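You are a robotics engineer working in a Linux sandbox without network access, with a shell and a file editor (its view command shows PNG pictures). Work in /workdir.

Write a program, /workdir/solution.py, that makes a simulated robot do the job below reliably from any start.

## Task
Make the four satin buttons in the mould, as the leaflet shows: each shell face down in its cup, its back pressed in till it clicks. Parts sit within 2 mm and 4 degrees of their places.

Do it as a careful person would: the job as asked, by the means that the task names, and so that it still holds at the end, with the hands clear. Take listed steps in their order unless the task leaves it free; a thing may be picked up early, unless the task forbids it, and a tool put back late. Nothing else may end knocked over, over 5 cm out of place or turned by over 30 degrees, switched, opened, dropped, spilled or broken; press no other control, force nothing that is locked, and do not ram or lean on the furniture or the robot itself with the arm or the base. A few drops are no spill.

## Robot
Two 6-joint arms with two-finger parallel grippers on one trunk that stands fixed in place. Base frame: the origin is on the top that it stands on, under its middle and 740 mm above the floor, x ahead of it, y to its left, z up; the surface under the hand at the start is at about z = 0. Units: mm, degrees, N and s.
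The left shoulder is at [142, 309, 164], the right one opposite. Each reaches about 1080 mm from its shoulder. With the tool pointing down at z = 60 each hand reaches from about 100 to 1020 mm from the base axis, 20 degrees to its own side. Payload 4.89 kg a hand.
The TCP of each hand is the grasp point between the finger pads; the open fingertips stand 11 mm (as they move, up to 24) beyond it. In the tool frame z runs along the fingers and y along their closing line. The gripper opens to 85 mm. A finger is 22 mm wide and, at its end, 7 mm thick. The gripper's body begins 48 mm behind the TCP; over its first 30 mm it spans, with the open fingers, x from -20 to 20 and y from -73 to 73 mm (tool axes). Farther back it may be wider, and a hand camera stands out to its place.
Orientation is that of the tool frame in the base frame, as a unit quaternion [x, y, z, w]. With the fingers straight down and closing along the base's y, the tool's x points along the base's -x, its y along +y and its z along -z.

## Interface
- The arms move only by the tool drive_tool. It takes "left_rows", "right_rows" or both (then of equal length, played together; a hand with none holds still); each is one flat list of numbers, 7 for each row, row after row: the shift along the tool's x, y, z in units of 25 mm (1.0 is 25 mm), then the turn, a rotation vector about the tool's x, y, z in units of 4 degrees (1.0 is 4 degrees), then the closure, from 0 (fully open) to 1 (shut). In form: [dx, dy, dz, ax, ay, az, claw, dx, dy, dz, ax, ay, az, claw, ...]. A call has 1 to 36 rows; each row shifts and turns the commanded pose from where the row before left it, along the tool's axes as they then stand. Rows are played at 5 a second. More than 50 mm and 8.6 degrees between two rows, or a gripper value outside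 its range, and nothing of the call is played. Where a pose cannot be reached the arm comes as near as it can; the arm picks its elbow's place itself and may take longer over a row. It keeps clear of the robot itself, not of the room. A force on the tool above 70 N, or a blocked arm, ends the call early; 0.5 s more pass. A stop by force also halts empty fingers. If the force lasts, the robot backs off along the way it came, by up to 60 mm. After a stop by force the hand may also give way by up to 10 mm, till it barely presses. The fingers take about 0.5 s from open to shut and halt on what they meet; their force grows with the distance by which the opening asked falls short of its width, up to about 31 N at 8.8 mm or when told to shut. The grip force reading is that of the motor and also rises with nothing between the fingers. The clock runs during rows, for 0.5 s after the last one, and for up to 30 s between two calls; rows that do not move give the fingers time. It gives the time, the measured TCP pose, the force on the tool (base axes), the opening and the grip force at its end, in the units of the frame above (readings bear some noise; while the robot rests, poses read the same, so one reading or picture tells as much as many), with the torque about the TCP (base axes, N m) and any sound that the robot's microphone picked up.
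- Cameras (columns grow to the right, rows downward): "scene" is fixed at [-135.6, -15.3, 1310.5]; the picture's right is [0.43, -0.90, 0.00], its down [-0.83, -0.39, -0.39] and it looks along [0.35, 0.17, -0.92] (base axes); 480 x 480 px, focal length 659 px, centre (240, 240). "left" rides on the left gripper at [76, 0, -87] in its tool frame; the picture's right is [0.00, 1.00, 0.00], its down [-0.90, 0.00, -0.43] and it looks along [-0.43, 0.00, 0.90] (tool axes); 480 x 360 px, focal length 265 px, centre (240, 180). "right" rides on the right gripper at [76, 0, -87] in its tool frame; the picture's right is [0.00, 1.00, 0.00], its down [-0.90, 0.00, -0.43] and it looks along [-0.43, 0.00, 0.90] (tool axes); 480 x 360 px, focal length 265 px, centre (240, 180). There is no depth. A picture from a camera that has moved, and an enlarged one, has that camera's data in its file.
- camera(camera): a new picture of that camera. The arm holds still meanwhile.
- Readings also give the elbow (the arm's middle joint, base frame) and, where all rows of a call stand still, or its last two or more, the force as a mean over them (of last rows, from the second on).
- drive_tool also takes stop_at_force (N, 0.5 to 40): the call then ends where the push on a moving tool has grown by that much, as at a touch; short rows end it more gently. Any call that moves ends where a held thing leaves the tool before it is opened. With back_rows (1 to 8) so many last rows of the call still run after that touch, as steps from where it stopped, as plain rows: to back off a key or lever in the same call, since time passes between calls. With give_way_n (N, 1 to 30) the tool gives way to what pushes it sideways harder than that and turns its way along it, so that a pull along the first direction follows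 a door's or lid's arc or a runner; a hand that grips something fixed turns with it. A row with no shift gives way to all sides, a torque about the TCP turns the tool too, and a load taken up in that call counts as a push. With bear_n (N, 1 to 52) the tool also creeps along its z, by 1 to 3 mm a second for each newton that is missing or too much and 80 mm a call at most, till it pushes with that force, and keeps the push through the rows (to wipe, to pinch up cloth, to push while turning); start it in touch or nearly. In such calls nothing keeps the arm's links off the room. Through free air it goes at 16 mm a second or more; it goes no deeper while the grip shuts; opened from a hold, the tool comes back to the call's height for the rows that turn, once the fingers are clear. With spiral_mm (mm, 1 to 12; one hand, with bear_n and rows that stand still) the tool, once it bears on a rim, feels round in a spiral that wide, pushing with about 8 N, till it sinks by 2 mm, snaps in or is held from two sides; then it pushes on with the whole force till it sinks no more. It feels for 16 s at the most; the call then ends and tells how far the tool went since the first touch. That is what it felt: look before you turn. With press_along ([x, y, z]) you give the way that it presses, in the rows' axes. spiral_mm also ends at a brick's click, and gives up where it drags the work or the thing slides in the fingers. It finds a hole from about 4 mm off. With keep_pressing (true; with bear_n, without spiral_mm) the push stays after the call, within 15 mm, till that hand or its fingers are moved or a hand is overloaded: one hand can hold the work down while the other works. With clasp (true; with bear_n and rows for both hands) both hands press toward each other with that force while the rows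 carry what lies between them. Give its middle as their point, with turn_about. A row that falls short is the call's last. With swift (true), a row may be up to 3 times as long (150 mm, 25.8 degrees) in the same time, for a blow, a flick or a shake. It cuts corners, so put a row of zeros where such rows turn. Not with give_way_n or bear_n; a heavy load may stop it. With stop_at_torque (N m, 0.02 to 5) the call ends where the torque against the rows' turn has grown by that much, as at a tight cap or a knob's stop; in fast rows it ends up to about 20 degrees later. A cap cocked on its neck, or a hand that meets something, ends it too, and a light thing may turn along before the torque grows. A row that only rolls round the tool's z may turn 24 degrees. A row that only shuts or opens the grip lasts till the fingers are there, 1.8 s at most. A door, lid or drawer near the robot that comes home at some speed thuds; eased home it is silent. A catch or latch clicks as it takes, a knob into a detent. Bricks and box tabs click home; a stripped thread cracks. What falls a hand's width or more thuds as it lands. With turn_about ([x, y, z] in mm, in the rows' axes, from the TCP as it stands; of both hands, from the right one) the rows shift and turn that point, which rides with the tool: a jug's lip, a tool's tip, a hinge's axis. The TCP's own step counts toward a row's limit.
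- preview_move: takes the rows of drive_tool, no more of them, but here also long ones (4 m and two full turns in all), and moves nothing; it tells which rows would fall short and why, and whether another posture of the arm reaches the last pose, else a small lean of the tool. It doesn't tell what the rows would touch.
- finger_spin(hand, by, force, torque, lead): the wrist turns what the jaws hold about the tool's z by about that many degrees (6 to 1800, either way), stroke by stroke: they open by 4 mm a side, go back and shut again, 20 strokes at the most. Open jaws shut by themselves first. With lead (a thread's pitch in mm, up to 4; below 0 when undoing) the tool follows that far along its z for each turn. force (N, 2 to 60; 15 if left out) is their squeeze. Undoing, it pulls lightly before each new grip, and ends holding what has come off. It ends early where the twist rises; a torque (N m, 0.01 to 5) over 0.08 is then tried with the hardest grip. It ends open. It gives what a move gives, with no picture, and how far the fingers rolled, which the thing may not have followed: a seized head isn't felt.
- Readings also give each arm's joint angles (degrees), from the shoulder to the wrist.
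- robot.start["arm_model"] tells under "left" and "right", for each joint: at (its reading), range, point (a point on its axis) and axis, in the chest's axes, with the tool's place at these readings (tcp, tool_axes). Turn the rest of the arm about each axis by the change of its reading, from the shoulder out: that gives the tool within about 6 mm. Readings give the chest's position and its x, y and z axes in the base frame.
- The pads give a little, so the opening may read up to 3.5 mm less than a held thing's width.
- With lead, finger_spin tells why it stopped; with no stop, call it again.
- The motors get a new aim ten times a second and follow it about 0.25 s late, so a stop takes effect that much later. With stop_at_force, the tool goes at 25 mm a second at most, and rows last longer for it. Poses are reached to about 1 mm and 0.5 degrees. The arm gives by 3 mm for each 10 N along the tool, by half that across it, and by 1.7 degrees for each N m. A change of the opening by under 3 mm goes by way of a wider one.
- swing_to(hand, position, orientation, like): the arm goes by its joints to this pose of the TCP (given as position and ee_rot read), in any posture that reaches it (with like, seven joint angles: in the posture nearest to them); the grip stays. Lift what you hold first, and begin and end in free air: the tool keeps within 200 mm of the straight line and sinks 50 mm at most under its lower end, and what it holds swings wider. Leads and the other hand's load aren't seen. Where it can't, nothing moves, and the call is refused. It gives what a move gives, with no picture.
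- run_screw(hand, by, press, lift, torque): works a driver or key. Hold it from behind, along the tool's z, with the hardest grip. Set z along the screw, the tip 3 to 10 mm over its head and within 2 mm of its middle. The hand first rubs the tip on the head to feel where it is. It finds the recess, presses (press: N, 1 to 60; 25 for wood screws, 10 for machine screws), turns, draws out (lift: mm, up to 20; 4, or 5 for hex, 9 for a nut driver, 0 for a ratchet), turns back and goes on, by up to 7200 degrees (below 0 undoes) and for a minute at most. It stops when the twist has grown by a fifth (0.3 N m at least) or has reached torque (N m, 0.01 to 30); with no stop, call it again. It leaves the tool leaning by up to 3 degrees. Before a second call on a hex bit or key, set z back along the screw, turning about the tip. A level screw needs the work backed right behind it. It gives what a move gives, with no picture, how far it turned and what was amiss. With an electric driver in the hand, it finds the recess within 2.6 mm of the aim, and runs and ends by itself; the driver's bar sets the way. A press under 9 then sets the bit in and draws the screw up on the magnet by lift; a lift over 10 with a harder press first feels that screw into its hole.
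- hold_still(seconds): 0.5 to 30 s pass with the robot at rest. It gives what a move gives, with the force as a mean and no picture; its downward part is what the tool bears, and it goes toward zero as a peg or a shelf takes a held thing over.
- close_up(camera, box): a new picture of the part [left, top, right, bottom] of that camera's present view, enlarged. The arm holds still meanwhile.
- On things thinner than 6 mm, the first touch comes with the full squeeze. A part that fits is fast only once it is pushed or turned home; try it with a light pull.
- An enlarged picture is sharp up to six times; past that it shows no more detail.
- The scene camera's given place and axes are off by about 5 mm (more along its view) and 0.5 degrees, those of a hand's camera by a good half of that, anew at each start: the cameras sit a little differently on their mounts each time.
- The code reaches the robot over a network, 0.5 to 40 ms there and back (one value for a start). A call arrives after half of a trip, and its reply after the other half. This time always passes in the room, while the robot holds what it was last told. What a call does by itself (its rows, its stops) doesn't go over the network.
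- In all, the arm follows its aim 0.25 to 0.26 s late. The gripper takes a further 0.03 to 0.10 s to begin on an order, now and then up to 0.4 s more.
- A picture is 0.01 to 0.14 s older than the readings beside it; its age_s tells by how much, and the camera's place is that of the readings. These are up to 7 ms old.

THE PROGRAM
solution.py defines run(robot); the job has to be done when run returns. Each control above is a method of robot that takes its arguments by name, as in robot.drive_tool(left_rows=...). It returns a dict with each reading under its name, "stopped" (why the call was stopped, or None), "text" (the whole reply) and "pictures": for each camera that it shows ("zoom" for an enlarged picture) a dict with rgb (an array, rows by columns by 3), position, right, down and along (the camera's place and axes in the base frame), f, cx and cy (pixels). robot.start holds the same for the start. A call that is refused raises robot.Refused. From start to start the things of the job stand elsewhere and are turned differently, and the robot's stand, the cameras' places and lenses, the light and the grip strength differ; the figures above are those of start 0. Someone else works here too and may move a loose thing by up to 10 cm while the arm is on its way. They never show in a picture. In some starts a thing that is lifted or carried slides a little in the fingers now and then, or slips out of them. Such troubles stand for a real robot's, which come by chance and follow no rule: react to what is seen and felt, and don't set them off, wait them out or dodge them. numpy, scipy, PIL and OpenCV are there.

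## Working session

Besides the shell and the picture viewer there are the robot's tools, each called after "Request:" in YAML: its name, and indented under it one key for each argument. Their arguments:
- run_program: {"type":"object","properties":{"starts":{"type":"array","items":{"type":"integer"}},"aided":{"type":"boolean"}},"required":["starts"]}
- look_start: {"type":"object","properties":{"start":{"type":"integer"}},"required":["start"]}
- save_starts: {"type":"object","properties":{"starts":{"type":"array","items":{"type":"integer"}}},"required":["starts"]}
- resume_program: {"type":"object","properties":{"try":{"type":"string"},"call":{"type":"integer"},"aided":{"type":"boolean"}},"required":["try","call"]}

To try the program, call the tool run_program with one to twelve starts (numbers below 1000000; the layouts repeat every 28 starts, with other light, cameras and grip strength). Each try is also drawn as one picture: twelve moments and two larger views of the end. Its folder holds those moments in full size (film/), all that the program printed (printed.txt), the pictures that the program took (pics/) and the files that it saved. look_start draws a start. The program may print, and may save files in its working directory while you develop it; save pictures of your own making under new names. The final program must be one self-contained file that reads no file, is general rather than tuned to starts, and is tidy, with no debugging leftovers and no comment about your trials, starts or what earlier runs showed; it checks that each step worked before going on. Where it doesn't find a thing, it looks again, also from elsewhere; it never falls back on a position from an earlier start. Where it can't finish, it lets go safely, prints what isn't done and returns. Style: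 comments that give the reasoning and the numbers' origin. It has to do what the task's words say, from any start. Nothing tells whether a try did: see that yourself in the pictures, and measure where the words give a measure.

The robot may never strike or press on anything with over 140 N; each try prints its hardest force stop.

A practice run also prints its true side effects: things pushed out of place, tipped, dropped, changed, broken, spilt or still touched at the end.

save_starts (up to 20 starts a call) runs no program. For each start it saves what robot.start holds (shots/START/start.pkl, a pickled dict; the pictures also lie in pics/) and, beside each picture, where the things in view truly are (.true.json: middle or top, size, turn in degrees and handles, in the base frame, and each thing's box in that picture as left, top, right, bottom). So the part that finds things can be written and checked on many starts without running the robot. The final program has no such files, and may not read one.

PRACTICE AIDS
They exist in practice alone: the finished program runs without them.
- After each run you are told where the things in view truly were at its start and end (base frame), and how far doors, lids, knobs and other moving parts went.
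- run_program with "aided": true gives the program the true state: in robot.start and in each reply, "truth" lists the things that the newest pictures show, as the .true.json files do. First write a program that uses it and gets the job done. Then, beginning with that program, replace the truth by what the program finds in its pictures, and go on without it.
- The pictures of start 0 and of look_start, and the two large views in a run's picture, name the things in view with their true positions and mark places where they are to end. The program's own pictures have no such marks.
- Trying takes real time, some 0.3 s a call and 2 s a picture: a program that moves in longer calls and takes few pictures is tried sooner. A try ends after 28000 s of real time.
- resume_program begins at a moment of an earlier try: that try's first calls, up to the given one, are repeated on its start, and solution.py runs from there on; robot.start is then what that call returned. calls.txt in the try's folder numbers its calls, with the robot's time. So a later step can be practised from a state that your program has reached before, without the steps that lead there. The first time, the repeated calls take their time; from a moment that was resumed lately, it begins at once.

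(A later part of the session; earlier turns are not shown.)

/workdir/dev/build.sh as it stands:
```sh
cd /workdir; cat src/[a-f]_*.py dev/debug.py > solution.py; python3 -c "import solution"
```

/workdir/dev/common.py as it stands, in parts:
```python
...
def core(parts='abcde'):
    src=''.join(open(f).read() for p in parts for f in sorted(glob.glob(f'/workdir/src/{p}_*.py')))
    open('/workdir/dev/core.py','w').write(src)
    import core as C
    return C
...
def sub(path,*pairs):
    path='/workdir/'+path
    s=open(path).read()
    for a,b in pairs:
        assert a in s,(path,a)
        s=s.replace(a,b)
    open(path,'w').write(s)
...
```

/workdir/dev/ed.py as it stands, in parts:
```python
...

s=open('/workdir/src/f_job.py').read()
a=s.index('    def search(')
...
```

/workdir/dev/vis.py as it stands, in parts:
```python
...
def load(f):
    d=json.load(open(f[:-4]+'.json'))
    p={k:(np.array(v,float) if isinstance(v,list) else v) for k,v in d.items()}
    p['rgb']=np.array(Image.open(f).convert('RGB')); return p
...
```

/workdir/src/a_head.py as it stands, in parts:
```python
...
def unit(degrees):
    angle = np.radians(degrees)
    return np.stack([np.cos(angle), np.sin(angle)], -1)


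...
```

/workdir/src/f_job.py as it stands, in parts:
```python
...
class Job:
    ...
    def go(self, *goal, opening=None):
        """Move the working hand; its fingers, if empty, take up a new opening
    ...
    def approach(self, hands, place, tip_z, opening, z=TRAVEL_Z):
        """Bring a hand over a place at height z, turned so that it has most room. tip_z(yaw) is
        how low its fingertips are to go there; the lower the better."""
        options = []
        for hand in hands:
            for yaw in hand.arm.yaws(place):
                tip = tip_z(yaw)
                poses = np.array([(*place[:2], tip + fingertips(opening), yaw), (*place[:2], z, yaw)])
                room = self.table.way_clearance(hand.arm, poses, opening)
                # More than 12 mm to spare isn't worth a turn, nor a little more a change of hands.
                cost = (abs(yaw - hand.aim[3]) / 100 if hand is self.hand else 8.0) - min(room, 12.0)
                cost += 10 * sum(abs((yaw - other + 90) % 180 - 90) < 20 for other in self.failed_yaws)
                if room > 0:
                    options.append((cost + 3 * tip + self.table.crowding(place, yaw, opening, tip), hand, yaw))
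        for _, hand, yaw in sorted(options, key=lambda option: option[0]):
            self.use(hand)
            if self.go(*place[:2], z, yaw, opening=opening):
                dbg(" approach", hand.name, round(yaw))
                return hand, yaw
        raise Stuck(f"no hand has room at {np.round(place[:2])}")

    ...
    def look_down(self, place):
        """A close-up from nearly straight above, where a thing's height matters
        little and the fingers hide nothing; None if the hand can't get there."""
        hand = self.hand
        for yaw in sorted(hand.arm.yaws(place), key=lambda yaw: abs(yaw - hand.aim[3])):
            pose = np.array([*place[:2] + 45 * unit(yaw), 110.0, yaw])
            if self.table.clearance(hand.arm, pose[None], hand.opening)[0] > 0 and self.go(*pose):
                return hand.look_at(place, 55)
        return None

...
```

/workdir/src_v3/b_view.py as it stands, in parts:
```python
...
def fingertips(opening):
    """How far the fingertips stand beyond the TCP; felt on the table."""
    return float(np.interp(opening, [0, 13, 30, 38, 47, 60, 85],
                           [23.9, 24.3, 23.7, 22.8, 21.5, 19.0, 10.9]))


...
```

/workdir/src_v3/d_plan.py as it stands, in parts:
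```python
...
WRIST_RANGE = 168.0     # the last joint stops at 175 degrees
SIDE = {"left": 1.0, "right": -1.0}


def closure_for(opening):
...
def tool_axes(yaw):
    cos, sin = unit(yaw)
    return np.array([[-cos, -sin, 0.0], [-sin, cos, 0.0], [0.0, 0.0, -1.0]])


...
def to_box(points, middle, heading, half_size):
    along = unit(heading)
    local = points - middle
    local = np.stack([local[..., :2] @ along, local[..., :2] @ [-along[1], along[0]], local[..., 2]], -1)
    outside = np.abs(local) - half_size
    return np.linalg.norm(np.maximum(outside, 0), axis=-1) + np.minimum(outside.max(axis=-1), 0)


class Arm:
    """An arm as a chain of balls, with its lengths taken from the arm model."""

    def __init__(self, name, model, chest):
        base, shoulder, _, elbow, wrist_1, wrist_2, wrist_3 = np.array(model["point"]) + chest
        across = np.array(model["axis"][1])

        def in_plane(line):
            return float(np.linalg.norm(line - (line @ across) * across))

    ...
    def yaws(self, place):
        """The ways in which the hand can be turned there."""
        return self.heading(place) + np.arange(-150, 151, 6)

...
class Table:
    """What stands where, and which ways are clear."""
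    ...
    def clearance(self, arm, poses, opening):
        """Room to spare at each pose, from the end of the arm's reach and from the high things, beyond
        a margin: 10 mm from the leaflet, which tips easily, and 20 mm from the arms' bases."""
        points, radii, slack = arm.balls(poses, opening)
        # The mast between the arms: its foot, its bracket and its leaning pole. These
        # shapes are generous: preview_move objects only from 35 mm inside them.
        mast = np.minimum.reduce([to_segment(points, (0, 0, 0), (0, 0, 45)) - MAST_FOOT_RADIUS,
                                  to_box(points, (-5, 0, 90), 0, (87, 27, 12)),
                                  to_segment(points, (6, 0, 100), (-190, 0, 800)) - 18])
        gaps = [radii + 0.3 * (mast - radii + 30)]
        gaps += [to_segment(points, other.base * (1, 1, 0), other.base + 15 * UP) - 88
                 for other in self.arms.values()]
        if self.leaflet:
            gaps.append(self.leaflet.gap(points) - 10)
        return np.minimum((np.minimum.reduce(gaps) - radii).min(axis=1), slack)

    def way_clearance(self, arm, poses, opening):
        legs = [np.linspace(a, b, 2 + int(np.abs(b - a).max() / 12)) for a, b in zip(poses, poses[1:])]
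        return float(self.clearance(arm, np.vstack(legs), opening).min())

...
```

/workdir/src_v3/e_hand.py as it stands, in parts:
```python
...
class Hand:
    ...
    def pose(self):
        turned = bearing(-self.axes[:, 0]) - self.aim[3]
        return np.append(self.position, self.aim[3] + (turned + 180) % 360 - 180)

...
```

View /workdir/view/s.png

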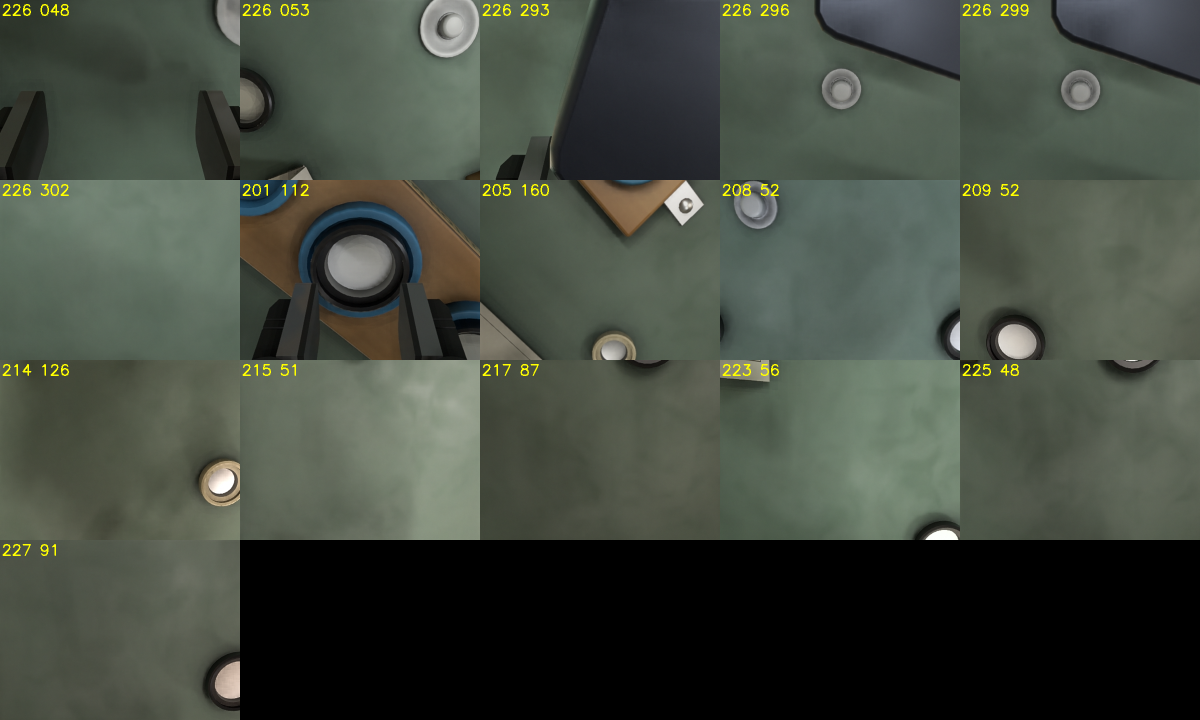

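```bash
cd /workdir; python3 - <<'E'
import sys; sys.path.insert(0,'dev')
from common import sub
sub('src/d_plan.py',
('''class Arm:
    """An arm as a chain''','''def to_bracket(points):
    """Distance from the bracket on top of the mast's foot, which overhangs the mat."""
    return to_box(points, (-5, 0, 90), 0, (87, 27, 12))


def in_sight(place, poses):
    """Whether the hand's camera sees past that bracket from all these poses.
    At the bracket's height, the rays to a part's edge pass within 10 mm of that to its middle."""
    eyes = np.array([pose[:3] + tool_axes(pose[3]) @ CAMERA for pose in poses])
    return to_bracket(np.linspace(eyes, place, 30)).min() > 10


class Arm:
    """An arm as a chain'''),
('''                                  to_box(points, (-5, 0, 90), 0, (87, 27, 12)),
''','''                                  to_bracket(points),
'''),
('''SIDE = {"left": 1.0, "right": -1.0}
''','''SIDE = {"left": 1.0, "right": -1.0}
CAMERA = (76.0, 0.0, -87.0)     # in the tool frame
'''))
sub('src/f_job.py',
('''                cost += 10 * sum(abs((yaw - other + 90) % 180 - 90) < 20 for other in self.failed_yaws)
''','''                cost += 10 * sum(abs((yaw - other + 90) % 180 - 90) < 20 for other in self.failed_yaws)
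                cost += 0 if in_sight(place, poses) else 15
'''),
('''            pose = np.array([*place[:2] + 45 * unit(yaw), 110.0, yaw])
            if self.table.clearance(hand.arm, pose[None], hand.opening)[0] > 0 and self.go(*pose):
''','''            poses = np.array([[*place[:2] + 45 * unit(yaw), 110.0, yaw]])
            room = self.table.clearance(hand.arm, poses, hand.opening)[0]
            if room > 0 and in_sight(place, poses) and self.go(*poses[0]):
'''))
E
python3 - <<'E'
import sys; sys.path.insert(0,'/workdir/dev')
from common import *
C=core()
st=pickle.load(open('/workdir/shots/0/start.pkl','rb'))
arms={n:C.Arm(n,st['arm_model'][n],np.array(st['chest position'])) for n in('left','right')}
T=C.Table(arms)
def rng(a): 
    return '' if not a else f'{len(a)}:{a[0]:.0f}..{a[-1]:.0f}'
for p in [(100,-9),(102,-8),(95,-15),(86,-51),(103,-31),(75,0),(70,30),(60,50),(60,-50),(30,70),(0,80)]:
    place=np.array([*p,0.]); out=[]
    for n,a in arms.items():
        ok=[];vis=[];ld=[]
        for yaw in a.yaws(place):
            poses=np.array([(*p,5.5+C.fingertips(26),yaw),(*p,76,yaw)])
            if T.way_clearance(a,poses,26)>0:
                ok.append(yaw)
                if C.in_sight(place,poses): vis.append(yaw)
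            q=np.array([[*place[:2]+45*C.unit(yaw),110,yaw]])
            if T.clearance(a,q,26)[0]>0 and C.in_sight(place+[0,0,10],q): ld.append(yaw)
        out.append(f'{n} room {rng(ok)} sight {rng(vis)} lookdown {len(ld)}')
    print(p,' | '.join(out))
E
```

```text
(100, -9) left room 38:-217..53 sight 17:-217..53 lookdown 32 | right room 41:-72..216 sight 20:54..216 lookdown 32
(102, -8) left room 38:-216..54 sight 16:-216..-126 lookdown 35 | right room 41:-73..215 sight 19:107..215 lookdown 35
(95, -15) left room 37:-218..46 sight 17:-218..46 lookdown 25 | right room 43:-84..216 sight 22:42..216 lookdown 25
(86, -51) left room 37:-220..80 sight 23:-220..80 lookdown 47 | right room 40:-85..191 sight 27:-7..191 lookdown 48
(103, -31) left room 35:-217..83 sight 20:-217..83 lookdown 42 | right room 42:-86..208 sight 28:-86..208 lookdown 42
(75, 0) left room 36:-219..63 sight 18:-219..-117 lookdown 0 | right room 36:-63..219 sight 18:117..219 lookdown 0
(70, 30) left room 33:-194..82 sight 21:-194..-14 lookdown 18 | right room 25:-13..221 sight 11:-13..221 lookdown 9
(60, 50) left room 24:-159..81 sight 18:-159..-57 lookdown 47 | right room 23:-77..223 sight 9:-77..223 lookdown 41
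(60, -50) left room 23:-223..77 sight 9:-223..77 lookdown 41 | right room 24:-81..159 sight 18:57..159 lookdown 47
(30, 70) left room 35:-222..42 sight 30:-210..24 lookdown 51 | right room 35:-72..228 sight 21:-72..228 lookdown 51
(0, 80) left room 50:-227..67 sight 43:-215..37 lookdown 51 | right room 45:-69..231 sight 35:-69..231 lookdown 32
```

```bash
cd /workdir; sh dev/build.sh
```

```text
(no output)
```

Request:
run_program:
  starts: [142,143,146,151,156]
  aided: true

```text
start 142: the program ran to its end; ended at 381 s after 339 calls; force stops 0; side effects: none; picture: runs/051_start142/film.png
truly, at the start (base frame, mm): large satin button shell middle [180.0, 139.0, 6.0], turned 28.0 degrees; large satin button shell middle [386.0, -130.0, 6.0], turned 169.0 degrees; small satin button shell middle [371.0, 70.0, 6.0], turned -4.0 degrees; small satin button shell middle [407.0, 358.0, 6.0], turned 36.0 degrees; large button back middle [326.0, -140.0, 7.0], turned -159.0 degrees; large button back middle [375.0, 3.0, 7.0], turned 162.0 degrees; small button back middle [100.0, -9.0, 7.0], turned 85.0 degrees; small button back middle [302.0, 245.0, 7.0], turned -62.0 degrees; cloth weight middle [480.0, -365.0, 15.0], turned 90.0 degrees; leaflet middle [547.0, 106.0, 133.0], turned -93.0 degrees; cloth weight middle [480.0, -440.0, 15.0], turned 90.0 degrees; cloth weight middle [480.0, -515.0, 15.0], turned 90.0 degrees; flap template middle [300.0, -245.0, 11.0], turned -178.0 degrees; collar template middle [315.0, -350.0, 11.0], turned 2.0 degrees; leaflet middle [624.0, -635.0, 133.0], turned -90.0 degrees; gold cuff button middle [595.0, 585.0, 6.0], turned 90.0 degrees
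truly, at the end (base frame, mm): large satin button shell middle [310.0, 160.0, 24.0], turned 32.0 degrees; large satin button shell middle [310.0, 96.0, 24.0], turned 171.0 degrees; small satin button shell middle [310.0, -16.0, 24.0], turned 37.0 degrees; small satin button shell middle [310.0, 38.0, 24.0], turned 38.0 degrees; large button back middle [310.0, 160.0, 32.0], turned -159.0 degrees; large button back middle [310.0, 96.0, 32.0], turned 162.0 degrees; small button back middle [310.0, 38.0, 32.0], turned 95.0 degrees; small button back middle [310.0, -16.0, 32.0], turned -59.0 degrees; leaflet middle [547.0, 106.0, 133.0], turned -93.0 degrees
Four buttons are made.

start 143: the program ran to its end; ended at 394 s after 341 calls; force stops 0; side effects: none; picture: runs/051_start143/film.png
truly, at the start (base frame, mm): large satin button shell middle [146.0, 91.0, 6.0], turned -70.0 degrees; large satin button shell middle [229.0, -108.0, 6.0], turned 34.0 degrees; small satin button shell middle [247.0, 196.0, 6.0], turned 39.0 degrees; small satin button shell middle [102.0, -8.0, 6.0], turned -84.0 degrees; large button back middle [436.0, -182.0, 7.0], turned 5.0 degrees; large button back middle [376.0, 39.0, 7.0], turned -136.0 degrees; small button back middle [388.0, -103.0, 7.0], turned 134.0 degrees; small button back middle [275.0, 284.0, 7.0], turned -175.0 degrees; leaflet middle [562.0, 135.0, 133.0], turned -79.0 degrees; cloth weight middle [480.0, -365.0, 15.0], turned 90.0 degrees; gold cuff button middle [595.0, 585.0, 6.0], turned 90.0 degrees; leaflet middle [624.0, -635.0, 133.0], turned -90.0 degrees
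truly, at the end (base frame, mm): large satin button shell middle [310.0, 96.0, 24.0], turned -73.0 degrees; large satin button shell middle [310.0, 160.0, 24.0], turned 32.0 degrees; small satin button shell middle [310.0, -16.0, 24.0], turned 37.0 degrees; small satin button shell middle [310.0, 38.0, 24.0], turned -85.0 degrees; large button back middle [310.0, 160.0, 32.0], turned 2.0 degrees; large button back middle [310.0, 96.0, 32.0], turned -139.0 degrees; small button back middle [310.0, 38.0, 32.0], turned 128.0 degrees; small button back middle [310.0, -16.0, 32.0], turned -177.0 degrees; leaflet middle [562.0, 135.0, 133.0], turned -79.0 degrees
Four buttons are made.

start 146: the program ran to its end; ended at 379 s after 337 calls; force stops 0; side effects: none; picture: runs/051_start146/film.png
truly, at the start (base frame, mm): large satin button shell middle [222.0, 195.0, 6.0], turned -69.0 degrees; large satin button shell middle [199.0, 67.0, 6.0], turned 59.0 degrees; small satin button shell middle [238.0, 302.0, 6.0], turned 84.0 degrees; small satin button shell middle [380.0, 214.0, 6.0], turned 164.0 degrees; large button back middle [242.0, -62.0, 7.0], turned -44.0 degrees; large button back middle [348.0, 268.0, 7.0], turned -101.0 degrees; small button back middle [103.0, -31.0, 7.0], turned -93.0 degrees; small button back middle [347.0, -103.0, 7.0], turned -142.0 degrees; leaflet middle [534.0, 30.0, 133.0], turned -84.0 degrees; gold cuff button middle [595.0, 585.0, 6.0], turned 90.0 degrees; black ostrich plume middle [526.0, 622.0, 6.0], turned 179.0 degrees; black ostrich plume middle [448.0, 622.0, 6.0], turned -178.0 degrees; leaflet middle [691.0, 880.0, 149.0], turned -90.0 degrees; flap template middle [300.0, -245.0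, 11.0], turned -178.0 degrees
truly, at the end (base frame, mm): large satin button shell middle [310.0, 96.0, 24.0], turned -72.0 degrees; large satin button shell middle [310.0, 160.0, 24.0], turned 63.0 degrees; small satin button shell middle [310.0, -16.0, 24.0], turned 87.0 degrees; small satin button shell middle [310.0, 38.0, 24.0], turned -159.0 degrees; large button back middle [310.0, 160.0, 32.0], turned -46.0 degrees; large button back middle [310.0, 96.0, 32.0], turned -103.0 degrees; small button back middle [310.0, -16.0, 32.0], turned -91.0 degrees; small button back middle [310.0, 38.0, 32.0], turned -142.0 degrees; leaflet middle [534.0, 30.0, 133.0], turned -84.0 degrees
Four buttons are made.

start 151: the program ran to its end; ended at 380 s after 337 calls; force stops 0; side effects: none; picture: runs/051_start151/film.png
truly, at the start (base frame, mm): large satin button shell middle [297.0, -106.0, 6.0], turned -168.0 degrees; large satin button shell middle [405.0, 81.0, 6.0], turned 78.0 degrees; small satin button shell middle [404.0, -107.0, 6.0], turned -91.0 degrees; large button back middle [200.0, 58.0, 7.0], turned 78.0 degrees; large button back middle [323.0, 319.0, 7.0], turned 174.0 degrees; small button back middle [86.0, -51.0, 7.0], turned -77.0 degrees; small button back middle [368.0, 185.0, 7.0], turned 99.0 degrees; leaflet middle [553.0, 117.0, 133.0], turned -94.0 degrees; gold cuff button middle [595.0, 585.0, 6.0], turned 90.0 degrees; black ostrich plume middle [526.0, 622.0, 6.0], turned 179.0 degrees; cloth weight middle [480.0, -365.0, 15.0], turned 90.0 degrees; black ostrich plume middle [448.0, 622.0, 6.0], turned -178.0 degrees
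truly, at the end (base frame, mm): large satin button shell middle [310.0, 160.0, 24.0], turned -170.0 degrees; large satin button shell middle [310.0, 96.0, 24.0], turned 106.0 degrees; small satin button shell middle [310.0, -16.0, 24.0], turned -35.0 degrees; small satin button shell middle [310.0, 38.0, 24.0], turned -82.0 degrees; large button back middle [310.0, 160.0, 32.0], turned 82.0 degrees; large button back middle [310.0, 96.0, 32.0], turned 178.0 degrees; small button back middle [310.0, 38.0, 32.0], turned -77.0 degrees; small button back middle [310.0, -16.0, 32.0], turned 99.0 degrees; leaflet middle [553.0, 117.0, 133.0], turned -94.0 degrees
Four buttons are made.

start 156: the program ran to its end; ended at 401 s after 370 calls; force stops 0; side effects: none; picture: runs/051_start156/film.png
truly, at the start (base frame, mm): large satin button shell middle [322.0, 285.0, 6.0], turned 65.0 degrees; large satin button shell middle [190.0, 320.0, 6.0], turned -121.0 degrees; small satin button shell middle [263.0, -111.0, 6.0], turned -61.0 degrees; large button back middle [40.0, 156.0, 7.0], turned 7.0 degrees; large button back middle [95.0, -15.0, 7.0], turned 46.0 degrees; small button back middle [174.0, 71.0, 7.0], turned 140.0 degrees; small button back middle [311.0, -44.0, 7.0], turned 54.0 degrees; leaflet middle [516.0, 154.0, 133.0], turned -93.0 degrees; gold cuff button middle [545.0, 635.0, 6.0], turned 90.0 degrees; black ostrich plume middle [476.0, 672.0, 6.0], turned 179.0 degrees; black ostrich plume middle [398.0, 672.0, 6.0], turned -178.0 degrees; white ostrich plume middle [328.0, 672.0, 6.0], turned 177.0 degrees; leaflet middle [641.0, 930.0, 149.0], turned -90.0 degrees; flap template middle [250.0, -195.0, 11.0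], turned -178.0 degrees
truly, at the end (base frame, mm): large satin button shell middle [260.0, 146.0, 24.0], turned 65.0 degrees; large satin button shell middle [260.0, 210.0, 24.0], turned -123.0 degrees; small satin button shell middle [260.0, 34.0, 24.0], turned 166.0 degrees; small satin button shell middle [260.0, 88.0, 24.0], turned -67.0 degrees; large button back middle [260.0, 146.0, 32.0], turned 6.0 degrees; large button back middle [260.0, 210.0, 32.0], turned 46.0 degrees; small button back middle [260.0, 34.0, 32.0], turned 138.0 degrees; small button back middle [260.0, 88.0, 32.0], turned 50.0 degrees; leaflet middle [516.0, 154.0, 133.0], turned -93.0 degrees
Trouble: a small shell did not lie ready where it had been seen
Four buttons are made.
```

```bash
cd /workdir; python3 dev/stat.py 051 v | cut -c1-200; for d in runs/051*; do grep -A3 "pick.*\[ *\(8\|9\|10\)[0-9]\.[0-9]* *-" $d/log.txt | cut -c1-150; done
```

```text
051_start142 snaps 4 thuds 0 Four buttons are made.
     [116]  hold [ 0.5 -0.  25.9] fit [-1.5 -0.1  0. ] w 28.8 ('true', [-0.3, 0.0, -2.9], 0)
051_start143 snaps 4 thuds 0 Four buttons are made.
051_start146 snaps 4 thuds 0 Four buttons are made.
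051_start151 snaps 4 thuds 0 Four buttons are made.
051_start156 snaps 4 thuds 0 Four buttons are made.
     [115] TROUBLE a small shell did not lie ready where it had been seen [267.6 -67.1 109.3  83.5] 43.2 []
down s 20 xy max 0.6 z [3.4 3.4 3.9 4.5 4.5]
down b 20 xy max 0.8 z [-0.3   -0.205  0.25   1.41   1.6  ]
flat [-0.3   -0.205 -0.1    0.1    0.2  ] placed [0.41828732 1.00315073 1.5132746 ]
[229] pick small back [100.9  -8.5   0. ]
[231]  approach right 137
[232]  seen ('small back', array([100. ,  -9.1,   0. ])) [('smalln back', [100.0, -9.0, 7.0], 0)]
[234]  seen ('small back', array([100.2,  -9.4,   0. ])) [('smalln back', [100.0, -9.0, 7.0], 0)]
[99] pick small shell [102.5  -8.1   0. ]
[101]  approach right 125
[102]  seen ('small shell', array([102.1,  -8.6,   0. ])) [('small shell', [102.0, -8.0, 6.0], 0)]
[104]  seen ('small shell', array([102.1,  -8.6,   0. ])) [('small shell', [102.0, -8.0, 6.0], 0)]
[261] pick small back [103.8 -30.6   0. ]
[263]  approach right 100
[264]  seen ('small back', array([102.8, -31.6,   0. ])) [('smalln back', [103.0, -31.0, 7.0], 0)]
[266]  seen ('small back', array([102.9, -31.7,   0. ])) [('smalln back', [103.0, -31.0, 7.0], 0)]
[229] pick small back [ 86.4 -50.5   0. ]
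[231]  approach right 77
[232]  seen ('small back', array([ 86.2, -51.2,   0. ])) [('smalln back', [86.0, -51.0, 7.0], 0)]
[234]  seen ('small back', array([ 86.2, -51.4,   0. ])) [('smalln back', [86.0, -51.0, 7.0], 0)]
[191] pick large back [ 95.3 -14.8   0. ]
[193]  approach right 120
[194]  seen ('large back', array([ 94.9, -14.8,   0. ])) [('largen back', [95.0, -15.0, 7.0], 0)]
[196]  seen ('large back', array([ 94.9, -14.8,   0. ])) [('largen back', [95.0, -15.0, 7.0], 0)]
```

```bash
cd /workdir; cat src/[a-f]_*.py dev/debug.py dev/drops.py > solution.py; python3 -c "import solution"
```

```text
(no output)
```

Request:
run_program:
  starts: [117,118,119,120,121,122]
  aided: true

```text
start 117: the program ran to its end; ended at 1241 s after 1449 calls; force stops 0; side effects: none; picture: runs/052_start117/film.png
truly, at the start (base frame, mm): large satin button shell middle [386.0, 76.0, 6.0], turned 55.0 degrees; large satin button shell middle [141.0, -76.0, 6.0], turned 47.0 degrees; small satin button shell middle [474.0, 282.0, 6.0], turned 142.0 degrees; small satin button shell middle [417.0, 234.0, 6.0], turned 36.0 degrees; large button back middle [223.0, 116.0, 7.0], turned 11.0 degrees; large button back middle [236.0, 218.0, 7.0], turned -152.0 degrees; small button back middle [208.0, -22.0, 7.0], turned 117.0 degrees; small button back middle [340.0, 285.0, 7.0], turned 96.0 degrees; leaflet middle [534.0, -29.0, 133.0], turned -88.0 degrees; gold cuff button middle [595.0, 585.0, 6.0], turned 90.0 degrees; black ostrich plume middle [526.0, 622.0, 6.0], turned 179.0 degrees; black ostrich plume middle [448.0, 622.0, 6.0], turned -178.0 degrees; white ostrich plume middle [378.0, 622.0, 6.0], turned 177.0 degrees; cloth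 weight middle [480.0, -365.0, 15.0], turned 90.0 degrees; flap template middle [300.0, -245.0, 11.0], turned -178.0 degrees
truly, at the end (base frame, mm): large satin button shell middle [310.0, 160.0, 24.0], turned 61.0 degrees; large satin button shell middle [310.0, 96.0, 24.0], turned 85.0 degrees; small satin button shell middle [232.0, 36.0, 14.0], turned -94.0 degrees; small satin button shell middle [310.0, 38.0, 24.0], turned 37.0 degrees; large button back middle [310.0, 96.0, 32.0], turned 15.0 degrees; large button back middle [310.0, 160.0, 32.0], turned -152.0 degrees; small button back middle [229.0, 30.0, 9.0], turned -56.0 degrees; small button back middle [310.0, 38.0, 32.0], turned 100.0 degrees; leaflet middle [624.0, -635.0, 133.0], turned -90.0 degrees; cloth weight middle [480.0, -515.0, 15.0], turned 90.0 degrees; cloth weight middle [480.0, -440.0, 15.0], turned 90.0 degrees; cloth weight middle [480.0, -590.0, 15.0], turned 90.0 degrees; cloth weight middle [480.0, -365.0, 15.0], turned 90.0 degrees; leaflet middle [534.0, -29.0, 133.0], turned -88.0 degrees
Trouble: drop
Trouble: drop
Trouble: drop
Trouble: drop
Trouble: drop
Trouble: drop
Trouble: drop
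Trouble: drop
Trouble: a small back does not lie flat in its place
Trouble: a small shell does not lie flat in its place
Trouble: a small shell does not lie flat in its place
Trouble: no small shell was found
Trouble: drop
Trouble: the left hand's move was stopped in row 3 (left hand): the held thing left the tool
Trouble: the left hand's move was stopped in row 3 (left hand): the held thing left the tool
Not done, because the left hand's move was stopped in row 3 (left hand): the held thing left the tool. Still to go in: small shell, small back.

start 118: the program ran to its end; ended at 1737 s after 1944 calls; force stops 1, the hardest at 70 N; side effects: none; picture: runs/052_start118/film.png
truly, at the start (base frame, mm): large satin button shell middle [222.0, 195.0, 6.0], turned -69.0 degrees; large satin button shell middle [199.0, 67.0, 6.0], turned 59.0 degrees; small satin button shell middle [238.0, 302.0, 6.0], turned 84.0 degrees; small satin button shell middle [380.0, 214.0, 6.0], turned 164.0 degrees; large button back middle [242.0, -62.0, 7.0], turned -44.0 degrees; large button back middle [348.0, 268.0, 7.0], turned -101.0 degrees; small button back middle [103.0, -31.0, 7.0], turned -93.0 degrees; small button back middle [347.0, -103.0, 7.0], turned -142.0 degrees; leaflet middle [534.0, 30.0, 133.0], turned -84.0 degrees; black ostrich plume middle [526.0, 622.0, 6.0], turned 179.0 degrees; black ostrich plume middle [448.0, 622.0, 6.0], turned -178.0 degrees; gold cuff button middle [595.0, 585.0, 6.0], turned 90.0 degrees; white ostrich plume middle [378.0, 622.0, 6.0], turned 177.0 degrees; flap template middle [300.0, -245.0, 11.0], turned -178.0 degrees; leaflet middle [691.0, 880.0, 149.0], turned -90.0 degrees
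truly, at the end (base frame, mm): large satin button shell middle [310.0, 160.0, 24.0], turned -63.0 degrees; large satin button shell middle [310.0, 96.0, 24.0], turned 54.0 degrees; small satin button shell middle [310.0, 38.0, 24.0], turned 5.0 degrees; small satin button shell middle [310.0, -16.0, 24.0], turned 159.0 degrees; large button back middle [310.0, 160.0, 32.0], turned -43.0 degrees; large button back middle [310.0, 96.0, 32.0], turned -101.0 degrees; small button back middle [310.0, 38.0, 32.0], turned -93.0 degrees; small button back middle [178.0, 31.0, 9.0], turned 109.0 degrees; leaflet middle [534.0, 30.0, 133.0], turned -84.0 degrees
Trouble: drop
Trouble: drop
Trouble: drop
Trouble: the right hand's move was stopped in row 3 (right hand): the held thing left the tool
Trouble: a small shell did not lie ready where it had been seen
Trouble: drop
Trouble: drop
Trouble: drop
Trouble: drop
Trouble: drop
Trouble: the fingers met something beside a small back
Trouble: a small back did not lie ready where it had been seen
Trouble: the fingers met something beside a small back
Trouble: a small back did not lie ready where it had been seen
Trouble: the fingers met something beside a small back
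Trouble: no small back was found
Not done, because no small back was found. Still to go in: small back.

start 119: the program ran to its end; ended at 1079 s after 1220 calls; force stops 0; side effects: none; picture: runs/052_start119/film.png
truly, at the start (base frame, mm): large satin button shell middle [166.0, 150.0, 6.0], turned 42.0 degrees; large satin button shell middle [259.0, 394.0, 6.0], turned -175.0 degrees; small satin button shell middle [352.0, 320.0, 6.0], turned -73.0 degrees; small satin button shell middle [372.0, -52.0, 6.0], turned 135.0 degrees; large button back middle [206.0, 70.0, 7.0], turned 93.0 degrees; large button back middle [215.0, 217.0, 7.0], turned 77.0 degrees; small button back middle [209.0, -5.0, 7.0], turned 166.0 degrees; small button back middle [291.0, -90.0, 7.0], turned 138.0 degrees; leaflet middle [536.0, 142.0, 133.0], turned -91.0 degrees; white ostrich plume middle [378.0, 672.0, 6.0], turned 177.0 degrees; black ostrich plume middle [448.0, 672.0, 6.0], turned -178.0 degrees; black ostrich plume middle [526.0, 672.0, 6.0], turned 179.0 degrees; flap template middle [300.0, -195.0, 11.0], turned -178.0 degrees; gold cuff button middle [595.0, 635.0, 6.0], turned 90.0 degrees
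truly, at the end (base frame, mm): large satin button shell middle [310.0, 210.0, 24.0], turned 69.0 degrees; large satin button shell middle [310.0, 146.0, 24.0], turned 174.0 degrees; small satin button shell middle [310.0, 34.0, 24.0], turned -75.0 degrees; small satin button shell middle [310.0, 88.0, 24.0], turned 169.0 degrees; large button back middle [310.0, 210.0, 32.0], turned 96.0 degrees; large button back middle [310.0, 146.0, 32.0], turned 76.0 degrees; small button back middle [239.0, 175.0, 9.0], turned 12.0 degrees; small button back middle [310.0, 88.0, 32.0], turned 139.0 degrees; leaflet middle [536.0, 142.0, 133.0], turned -91.0 degrees
Trouble: drop
Trouble: drop
Trouble: drop
Trouble: drop
Trouble: drop
Trouble: drop
Trouble: drop
Trouble: drop
Trouble: drop
Trouble: drop
Trouble: the fingers met something beside a small back
Trouble: a small back did not lie ready where it had been seen
Trouble: the fingers met something beside a small back
Trouble: the fingers met something beside a small back
Trouble: a small back did not lie ready where it had been seen
Trouble: the fingers met something beside a small back
Not done, because the fingers met something beside a small back. Still to go in: small back.

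start 120: the program ran to its end; ended at 1142 s after 1334 calls; force stops 0; side effects: none; picture: runs/052_start120/film.png
truly, at the start (base frame, mm): large satin button shell middle [204.0, 459.0, 6.0], turned -146.0 degrees; large satin button shell middle [378.0, 280.0, 6.0], turned -31.0 degrees; small satin button shell middle [279.0, 426.0, 6.0], turned 152.0 degrees; small satin button shell middle [309.0, -5.0, 6.0], turned -102.0 degrees; large button back middle [233.0, 221.0, 7.0], turned 126.0 degrees; large button back middle [396.0, 69.0, 7.0], turned 92.0 degrees; small button back middle [391.0, 148.0, 7.0], turned -2.0 degrees; small button back middle [343.0, 446.0, 7.0], turned -37.0 degrees; leaflet middle [552.0, 87.0, 133.0], turned -97.0 degrees; gold cuff button middle [595.0, 685.0, 6.0], turned 90.0 degrees; black ostrich plume middle [526.0, 722.0, 6.0], turned 179.0 degrees; black ostrich plume middle [448.0, 722.0, 6.0], turned -178.0 degrees; white ostrich plume middle [378.0, 722.0, 6.0], turned 177.0 degrees; flap template middle [300.0, -145.0, 11.0], turned -178.0 degrees; collar template middle [315.0, -250.0, 11.0], turned 2.0 degrees; cloth weight middle [480.0, -265.0, 15.0], turned 90.0 degrees
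truly, at the end (base frame, mm): large satin button shell middle [310.0, 196.0, 24.0], turned 34.0 degrees; large satin button shell middle [310.0, 260.0, 24.0], turned -15.0 degrees; small satin button shell middle [310.0, 138.0, 24.0], turned 152.0 degrees; small satin button shell middle [310.0, 84.0, 24.0], turned -118.0 degrees; large button back middle [310.0, 260.0, 32.0], turned 129.0 degrees; large button back middle [310.0, 196.0, 32.0], turned 89.0 degrees; small button back middle [310.0, 138.0, 32.0], turned -15.0 degrees; small button back middle [310.0, 84.0, 32.0], turned -40.0 degrees; leaflet middle [624.0, -535.0, 133.0], turned -90.0 degrees; cloth weight middle [480.0, -490.0, 15.0], turned 90.0 degrees; cloth weight middle [480.0, -415.0, 15.0], turned 90.0 degrees; leaflet middle [552.0, 87.0, 133.0], turned -97.0 degrees; cloth weight middle [480.0, -340.0, 15.0], turned 90.0 degrees
Trouble: drop
Trouble: a large shell did not lie ready where it had been seen
Trouble: drop
Trouble: drop
Trouble: drop
Trouble: the fingers met something beside a small shell
Trouble: a large back did not lie ready where it had been seen
Trouble: drop
Trouble: drop
Trouble: drop
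Trouble: drop
Four buttons are made.

start 121: the program ran to its end; ended at 1001 s after 1424 calls; force stops 0; side effects: none; picture: runs/052_start121/film.png
truly, at the start (base frame, mm): large satin button shell middle [248.0, 378.0, 6.0], turned -57.0 degrees; large satin button shell middle [308.0, -111.0, 6.0], turned -25.0 degrees; small satin button shell middle [198.0, 125.0, 6.0], turned -66.0 degrees; small satin button shell middle [370.0, 197.0, 6.0], turned 74.0 degrees; large button back middle [145.0, 29.0, 7.0], turned -173.0 degrees; large button back middle [213.0, 0.0, 7.0], turned 117.0 degrees; small button back middle [391.0, -8.0, 7.0], turned 77.0 degrees; small button back middle [258.0, 262.0, 7.0], turned -87.0 degrees; leaflet middle [534.0, 195.0, 133.0], turned -92.0 degrees; white ostrich plume middle [378.0, 622.0, 6.0], turned 177.0 degrees; black ostrich plume middle [448.0, 622.0, 6.0], turned -178.0 degrees; black ostrich plume middle [526.0, 622.0, 6.0], turned 179.0 degrees; gold cuff button middle [595.0, 585.0, 6.0], turned 90.0 degrees; flap template middle [300.0, -245.0, 11.0], turned -178.0 degrees
truly, at the end (base frame, mm): large satin button shell middle [227.0, 196.0, 6.0], turned -57.0 degrees; large satin button shell middle [227.0, 196.0, 14.0], turned -27.0 degrees; small satin button shell middle [198.0, 125.0, 6.0], turned -66.0 degrees; small satin button shell middle [370.0, 197.0, 6.0], turned 74.0 degrees; large button back middle [145.0, 29.0, 7.0], turned -173.0 degrees; large button back middle [213.0, 0.0, 7.0], turned 117.0 degrees; small button back middle [391.0, -8.0, 7.0], turned 77.0 degrees; small button back middle [258.0, 262.0, 7.0], turned -87.0 degrees; leaflet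 middle [534.0, 195.0, 133.0], turned -92.0 degrees
Trouble: drop
Trouble: a large shell did not lie ready where it had been seen
Trouble: a large shell did not lie ready where it had been seen
Trouble: drop
Trouble: a large shell does not lie flat in its place
Trouble: a large shell did not lie ready where it had been seen
Trouble: a large shell did not lie ready where it had been seen
Not done, because a large shell did not lie ready where it had been seen. Still to go in: large shell, large shell, small shell, small shell, large back, large back, small back, small back.

start 122: the program ran to its end; ended at 893 s after 1027 calls; force stops 0; side effects: none; picture: runs/052_start122/film.png
truly, at the start (base frame, mm): large satin button shell middle [150.0, 310.0, 6.0], turned 17.0 degrees; large satin button shell middle [399.0, 223.0, 6.0], turned -165.0 degrees; small satin button shell middle [382.0, 394.0, 6.0], turned -104.0 degrees; large button back middle [180.0, 94.0, 7.0], turned -131.0 degrees; large button back middle [254.0, -22.0, 7.0], turned 135.0 degrees; small button back middle [234.0, 128.0, 7.0], turned 33.0 degrees; small button back middle [263.0, 326.0, 7.0], turned -31.0 degrees; black ostrich plume middle [448.0, 672.0, 6.0], turned -178.0 degrees; leaflet middle [555.0, 123.0, 133.0], turned -91.0 degrees; white ostrich plume middle [378.0, 672.0, 6.0], turned 177.0 degrees; black ostrich plume middle [526.0, 672.0, 6.0], turned 179.0 degrees; gold cuff button middle [595.0, 635.0, 6.0], turned 90.0 degrees; flap template middle [300.0, -195.0, 11.0], turned -178.0 degrees; leaflet middle [691.0, 930.0, 149.0], turned -90.0 degrees
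truly, at the end (base frame, mm): large satin button shell middle [310.0, 146.0, 24.0], turned 17.0 degrees; large satin button shell middle [310.0, 210.0, 24.0], turned -164.0 degrees; small satin button shell middle [310.0, 34.0, 24.0], turned -115.0 degrees; small satin button shell middle [310.0, 88.0, 24.0], turned 114.0 degrees; large button back middle [310.0, 210.0, 32.0], turned -131.0 degrees; large button back middle [226.0, 204.0, 7.0], turned 61.0 degrees; small button back middle [229.0, 127.0, 7.0], turned 34.0 degrees; small button back middle [263.0, 326.0, 7.0], turned -31.0 degrees; leaflet middle [555.0, 123.0, 133.0], turned -91.0 degrees
Trouble: drop
Trouble: drop
Trouble: drop
Trouble: drop
Trouble: drop
Trouble: drop
Trouble: drop
Trouble: drop
Trouble: a large back did not lie ready where it had been seen
Trouble: a large back did not lie ready where it had been seen
Trouble: a large back did not lie ready where it had been seen
Trouble: a large back did not lie ready where it had been seen
Not done, because a large back did not lie ready where it had been seen. Still to go in: large back, small back, small back.
```

```bash
cd /workdir; for s in 117 118 119 121 122; do echo == $s; grep "DROP\|retrieve\|gripped\|draw\|set down\|settle\| flat\|TROUBLE" runs/052_start$s/log.txt | grep -v "TROUBLE drop" | sed 's/satin button//g; s/largen/large/g; s/smalln/small/g' | cut -c1-150 > /tmp/x; L=$(grep -n DROP /tmp/x | tail -$([ $s = 117 ] && echo 2 || echo 1) | head -1 | cut -d: -f1); sed -n "$L,\$p" /tmp/x | head -17; done
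```

```text
== 117
[663] DROP small back over [([-0.0, -1.0, 33.0], 0)]
[692] settle small back [310.1 -16.5  25. ] [('small shell', [310.0, -16.0, 24.0], 0), ('small back', [310.0, -17.0, 33.0], 0)]
[701]  flat small back 0.0 True 3.6
[706] retrieve small back [310.1 -16.5  25. ] [('small shell', [310.0, -16.0, 24.0], 0), ('small back', [310.0, -16.0, 32.0], 0)]
[715]  gripped 12.0 29.3
[736]  set down [225.17200608  -5.96887005   0.        ] [('small shell', [225.0, -5.0, 6.0], 0), ('small back', [225.0, -5.0, 14.0], 0)]
[886]  flat small shell 0.3 False 1.8
[889] TROUBLE a small shell does not lie flat in its place [ 311.2  -16.1   75.7 -128.9] 16.9 [('large shell', [310.0, 160.0, 24.0], 0), ('large shell
[920] settle small shell [311.4 -17.3  26. ] [('small shell', [310.0, -16.0, 24.0], 0), ('small back', [310.0, -16.0, 32.0], 0)]
[928]  flat small shell -0.1 False 1.3
[933] retrieve small shell [311.4 -17.3  26. ] [('small shell', [310.0, -16.0, 24.0], 0), ('small back', [310.0, -16.0, 32.0], 0)]
[943]  gripped 28.9 24.5
[965]  set down [225.17200608  -5.96887005   0.        ] [('small shell', [225.0, -7.0, 6.0], 0), ('small back', [225.0, -7.0, 14.0], 0)]
[1087] TROUBLE no small shell was found [ 232.9   92.5  108.8 -173.9] 0.0 [('large shell', [310.0, 160.0, 24.0], 0), ('large shell', [310.0, 96.0, 24.
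[1279] DROP small shell path [([-87.0, 39.0, 14.0], 130)]
[1324] retrieve small shell [223.2  22.   10. ] [('small shell', [223.0, 23.0, 14.0], 130), ('small back', [227.0, 19.0, 9.0], 130)]
[1341]  gripped 27.9 0.4
== 118
[1194] DROP small back path [([4.0, -29.0, 28.0], 41)]
[1239] retrieve small back [313.7   5.4  26. ] [('small shell', [310.0, -16.0, 24.0], 0), ('small back', [314.0, 9.0, 28.0], 41)]
[1248]  gripped 14.1 34.6
[1267]  set down [225.25758772  -5.85880088   0.        ] [('small back', [222.0, 4.0, 9.0], 122)]
[1305]  flat small back -0.1 True 2.9
[1315] draw small back [222.7   3.6   0. ] [('small back', [222.0, 4.0, 9.0], 122)]
[1331]  drawn [254.  20.  77.] [('small back', [231.0, 9.0, 9.0], 123)]
[1332] TROUBLE the fingers met something beside a small back [253.5  19.7  76.7  75.8] 0.0 [('large shell', [310.0, 160.0, 24.0], 0), ('large shell', 
[1381] retrieve small back [233.3   7.6  10. ] [('small back', [231.0, 9.0, 9.0], 123)]
[1398]  gripped 22.2 0.1
[1421]  set down [225.34259202 -45.85871055   0.        ] [('small back', [226.0, -43.0, 9.0], 123)]
[1422] TROUBLE a small back did not lie ready where it had been seen [223.8 -47.   75.7 172.9] 0.0 [('large shell', [310.0, 96.0, 24.0], 0), ('small s
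[1468] retrieve small back [228. -45.  10.] [('small back', [226.0, -43.0, 9.0], 123)]
[1484]  gripped 21.7 0.2
[1507]  set down [225.25758772  -5.85880088   0.        ] [('small back', [217.0, -6.0, 7.0], 180)]
[1520] draw small back [ 2.173e+02 -2.000e-01  0.000e+00] [('small back', [217.0, -6.0, 7.0], 180)]
[1539]  drawn [250.  -1.  76.] [('small back', [250.0, -6.0, 7.0], 180)]
== 119
[828] DROP small back path [([-25.0, -21.0, 23.0], 0)]
[875] retrieve small back [285.4  66.3  26. ] [('small back', [285.0, 67.0, 23.0], 0)]
[885]  gripped 0.0 29.6
[888] draw small back [285.4  66.3  26. ] [('small back', [285.0, 67.0, 23.0], 0)]
[901]  drawn [251.  66.  76.] [('small back', [248.0, 69.0, 7.0], 180)]
[946]  flat small back -0.1 True 3.4
[957] draw small back [243.   70.9   0. ] [('small back', [248.0, 69.0, 7.0], 180)]
[976]  drawn [252. 104.  74.] [('small back', [259.0, 102.0, 7.0], 180)]
[977] TROUBLE the fingers met something beside a small back [251.6 104.3  74.4 138.7] 0.0 [('large shell', [310.0, 210.0, 24.0], 0), ('large shell', [
[1000] retrieve small back [258.3 101.9  10. ] [('small back', [259.0, 102.0, 7.0], 180)]
[1016]  gripped 23.8 0.3
[1039]  set down [225.17977904  83.78483389   0.        ] [('small back', [225.0, 84.0, 7.0], 180)]
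[1040] TROUBLE a small back did not lie ready where it had been seen [225.   84.1  76.1   9.6] 0.0 [('large shell', [310.0, 210.0, 24.0], 0), ('large 
[1057] draw small back [225.2  89.    0. ] [('small back', [225.0, 84.0, 7.0], 180)]
[1076]  drawn [250. 114.  75.] [('small back', [244.0, 101.0, 7.0], 180)]
[1077] TROUBLE the fingers met something beside a small back [250.3 113.5  74.7  63.8] 0.1 [('large shell', [310.0, 210.0, 24.0], 0), ('large shell', 
[1095] draw small back [239.6 103.3   0. ] [('small back', [244.0, 101.0, 7.0], 180)]
== 121
[810] DROP large shell over [([2.0, 1.0, 25.0], 6), ([2.0, 1.0, 34.0], 7)]
[850] settle large shell [310.9 160.9  26. ] [('large shell', [312.0, 161.0, 25.0], 6), ('large shell', [312.0, 161.0, 34.0], 7)]
[861] retrieve large shell [310.9 160.9  26. ] [('large shell', [310.0, 160.0, 24.0], 0), ('large shell', [310.0, 160.0, 32.0], 1)]
[871]  gripped 38.2 25.6
[893]  set down [225.43431199 194.57616819   0.        ] [('large shell', [226.0, 195.0, 6.0], 0), ('large shell', [227.0, 195.0, 14.0], 1)]
[965] retrieve large shell [226.  194.8  10. ] [('large shell', [226.0, 195.0, 6.0], 0), ('large shell', [227.0, 195.0, 14.0], 1)]
[981]  gripped 37.9 1.5
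[1003]  set down [225.09809408  74.5766392    0.        ] [('large shell', [224.0, 76.0, 6.0], 0), ('large shell', [224.0, 76.0, 14.0], 0)]
[1091] retrieve large shell [223.8  76.1  10. ] [('large shell', [224.0, 76.0, 6.0], 0), ('large shell', [224.0, 76.0, 14.0], 0)]
[1107]  gripped 37.7 1.0
[1130]  set down [225.43431199 194.57616819   0.        ] [('large shell', [227.0, 194.0, 6.0], 0), ('large shell', [227.0, 194.0, 14.0], 0)]
[1131] TROUBLE a large shell did not lie ready where it had been seen [224.7 194.2  76.5 164.7] 0.0 [('large shell', [227.0, 194.0, 14.0], 0)]
[1180] retrieve large shell [226. 194.  10.] [('large shell', [227.0, 194.0, 6.0], 0), ('large shell', [227.0, 194.0, 14.0], 0)]
[1196]  gripped 38.0 1.3
[1220]  set down [225.09809408  74.5766392    0.        ] [('large shell', [226.0, 75.0, 6.0], 0), ('large shell', [226.0, 75.0, 14.0], 0)]
[1382] retrieve large shell [225.3  75.3  10. ] [('large shell', [226.0, 75.0, 6.0], 0), ('large shell', [226.0, 75.0, 14.0], 0)]
[1398]  gripped 37.7 1.4
== 122
[726] DROP large back path [([-79.0, 11.0, 7.0], 180)]
[757] retrieve large back [230.8 157.1  10. ] [('large back', [231.0, 157.0, 7.0], 180)]
[773]  gripped 32.6 1.5
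[797]  set down [225.02747519 204.11572761   0.        ] [('large back', [226.0, 204.0, 7.0], 180)]
[798] TROUBLE a large back did not lie ready where it had been seen [223.6 204.4  76.6  93.1] 0.0 [('large shell', [310.0, 146.0, 24.0], 0), ('large s
[834] retrieve large back [226.  203.7  10. ] [('large back', [226.0, 204.0, 7.0], 180)]
[850]  gripped 32.4 1.3
[873]  set down [180.0274778 204.1310662   0.       ] [('large back', [180.0, 205.0, 7.0], 180)]
[874] TROUBLE a large back did not lie ready where it had been seen [179.7 203.7  77.9  91. ] 0.0 [('large shell', [310.0, 146.0, 24.0], 0), ('large s
[910] retrieve large back [179.8 204.9  10. ] [('large back', [180.0, 205.0, 7.0], 180)]
[926]  gripped 32.1 1.4
[949]  set down [180.0138435  164.13106852   0.        ] [('large back', [180.0, 164.0, 7.0], 180)]
[950] TROUBLE a large back did not lie ready where it had been seen [179.4 162.6  75.5  89.7] 0.0 [('large shell', [310.0, 146.0, 24.0], 0), ('large s
[985] retrieve large back [180.1 164.3  10. ] [('large back', [180.0, 164.0, 7.0], 180)]
[1001]  gripped 33.1 0.2
[1024]  set down [225.02747519 204.11572761   0.        ] [('large back', [226.0, 204.0, 7.0], 180)]
[1025] TROUBLE a large back did not lie ready where it had been seen [224.2 203.4  74.9  93.3] 0.0 [('large shell', [310.0, 146.0, 24.0], 0), ('large 
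```

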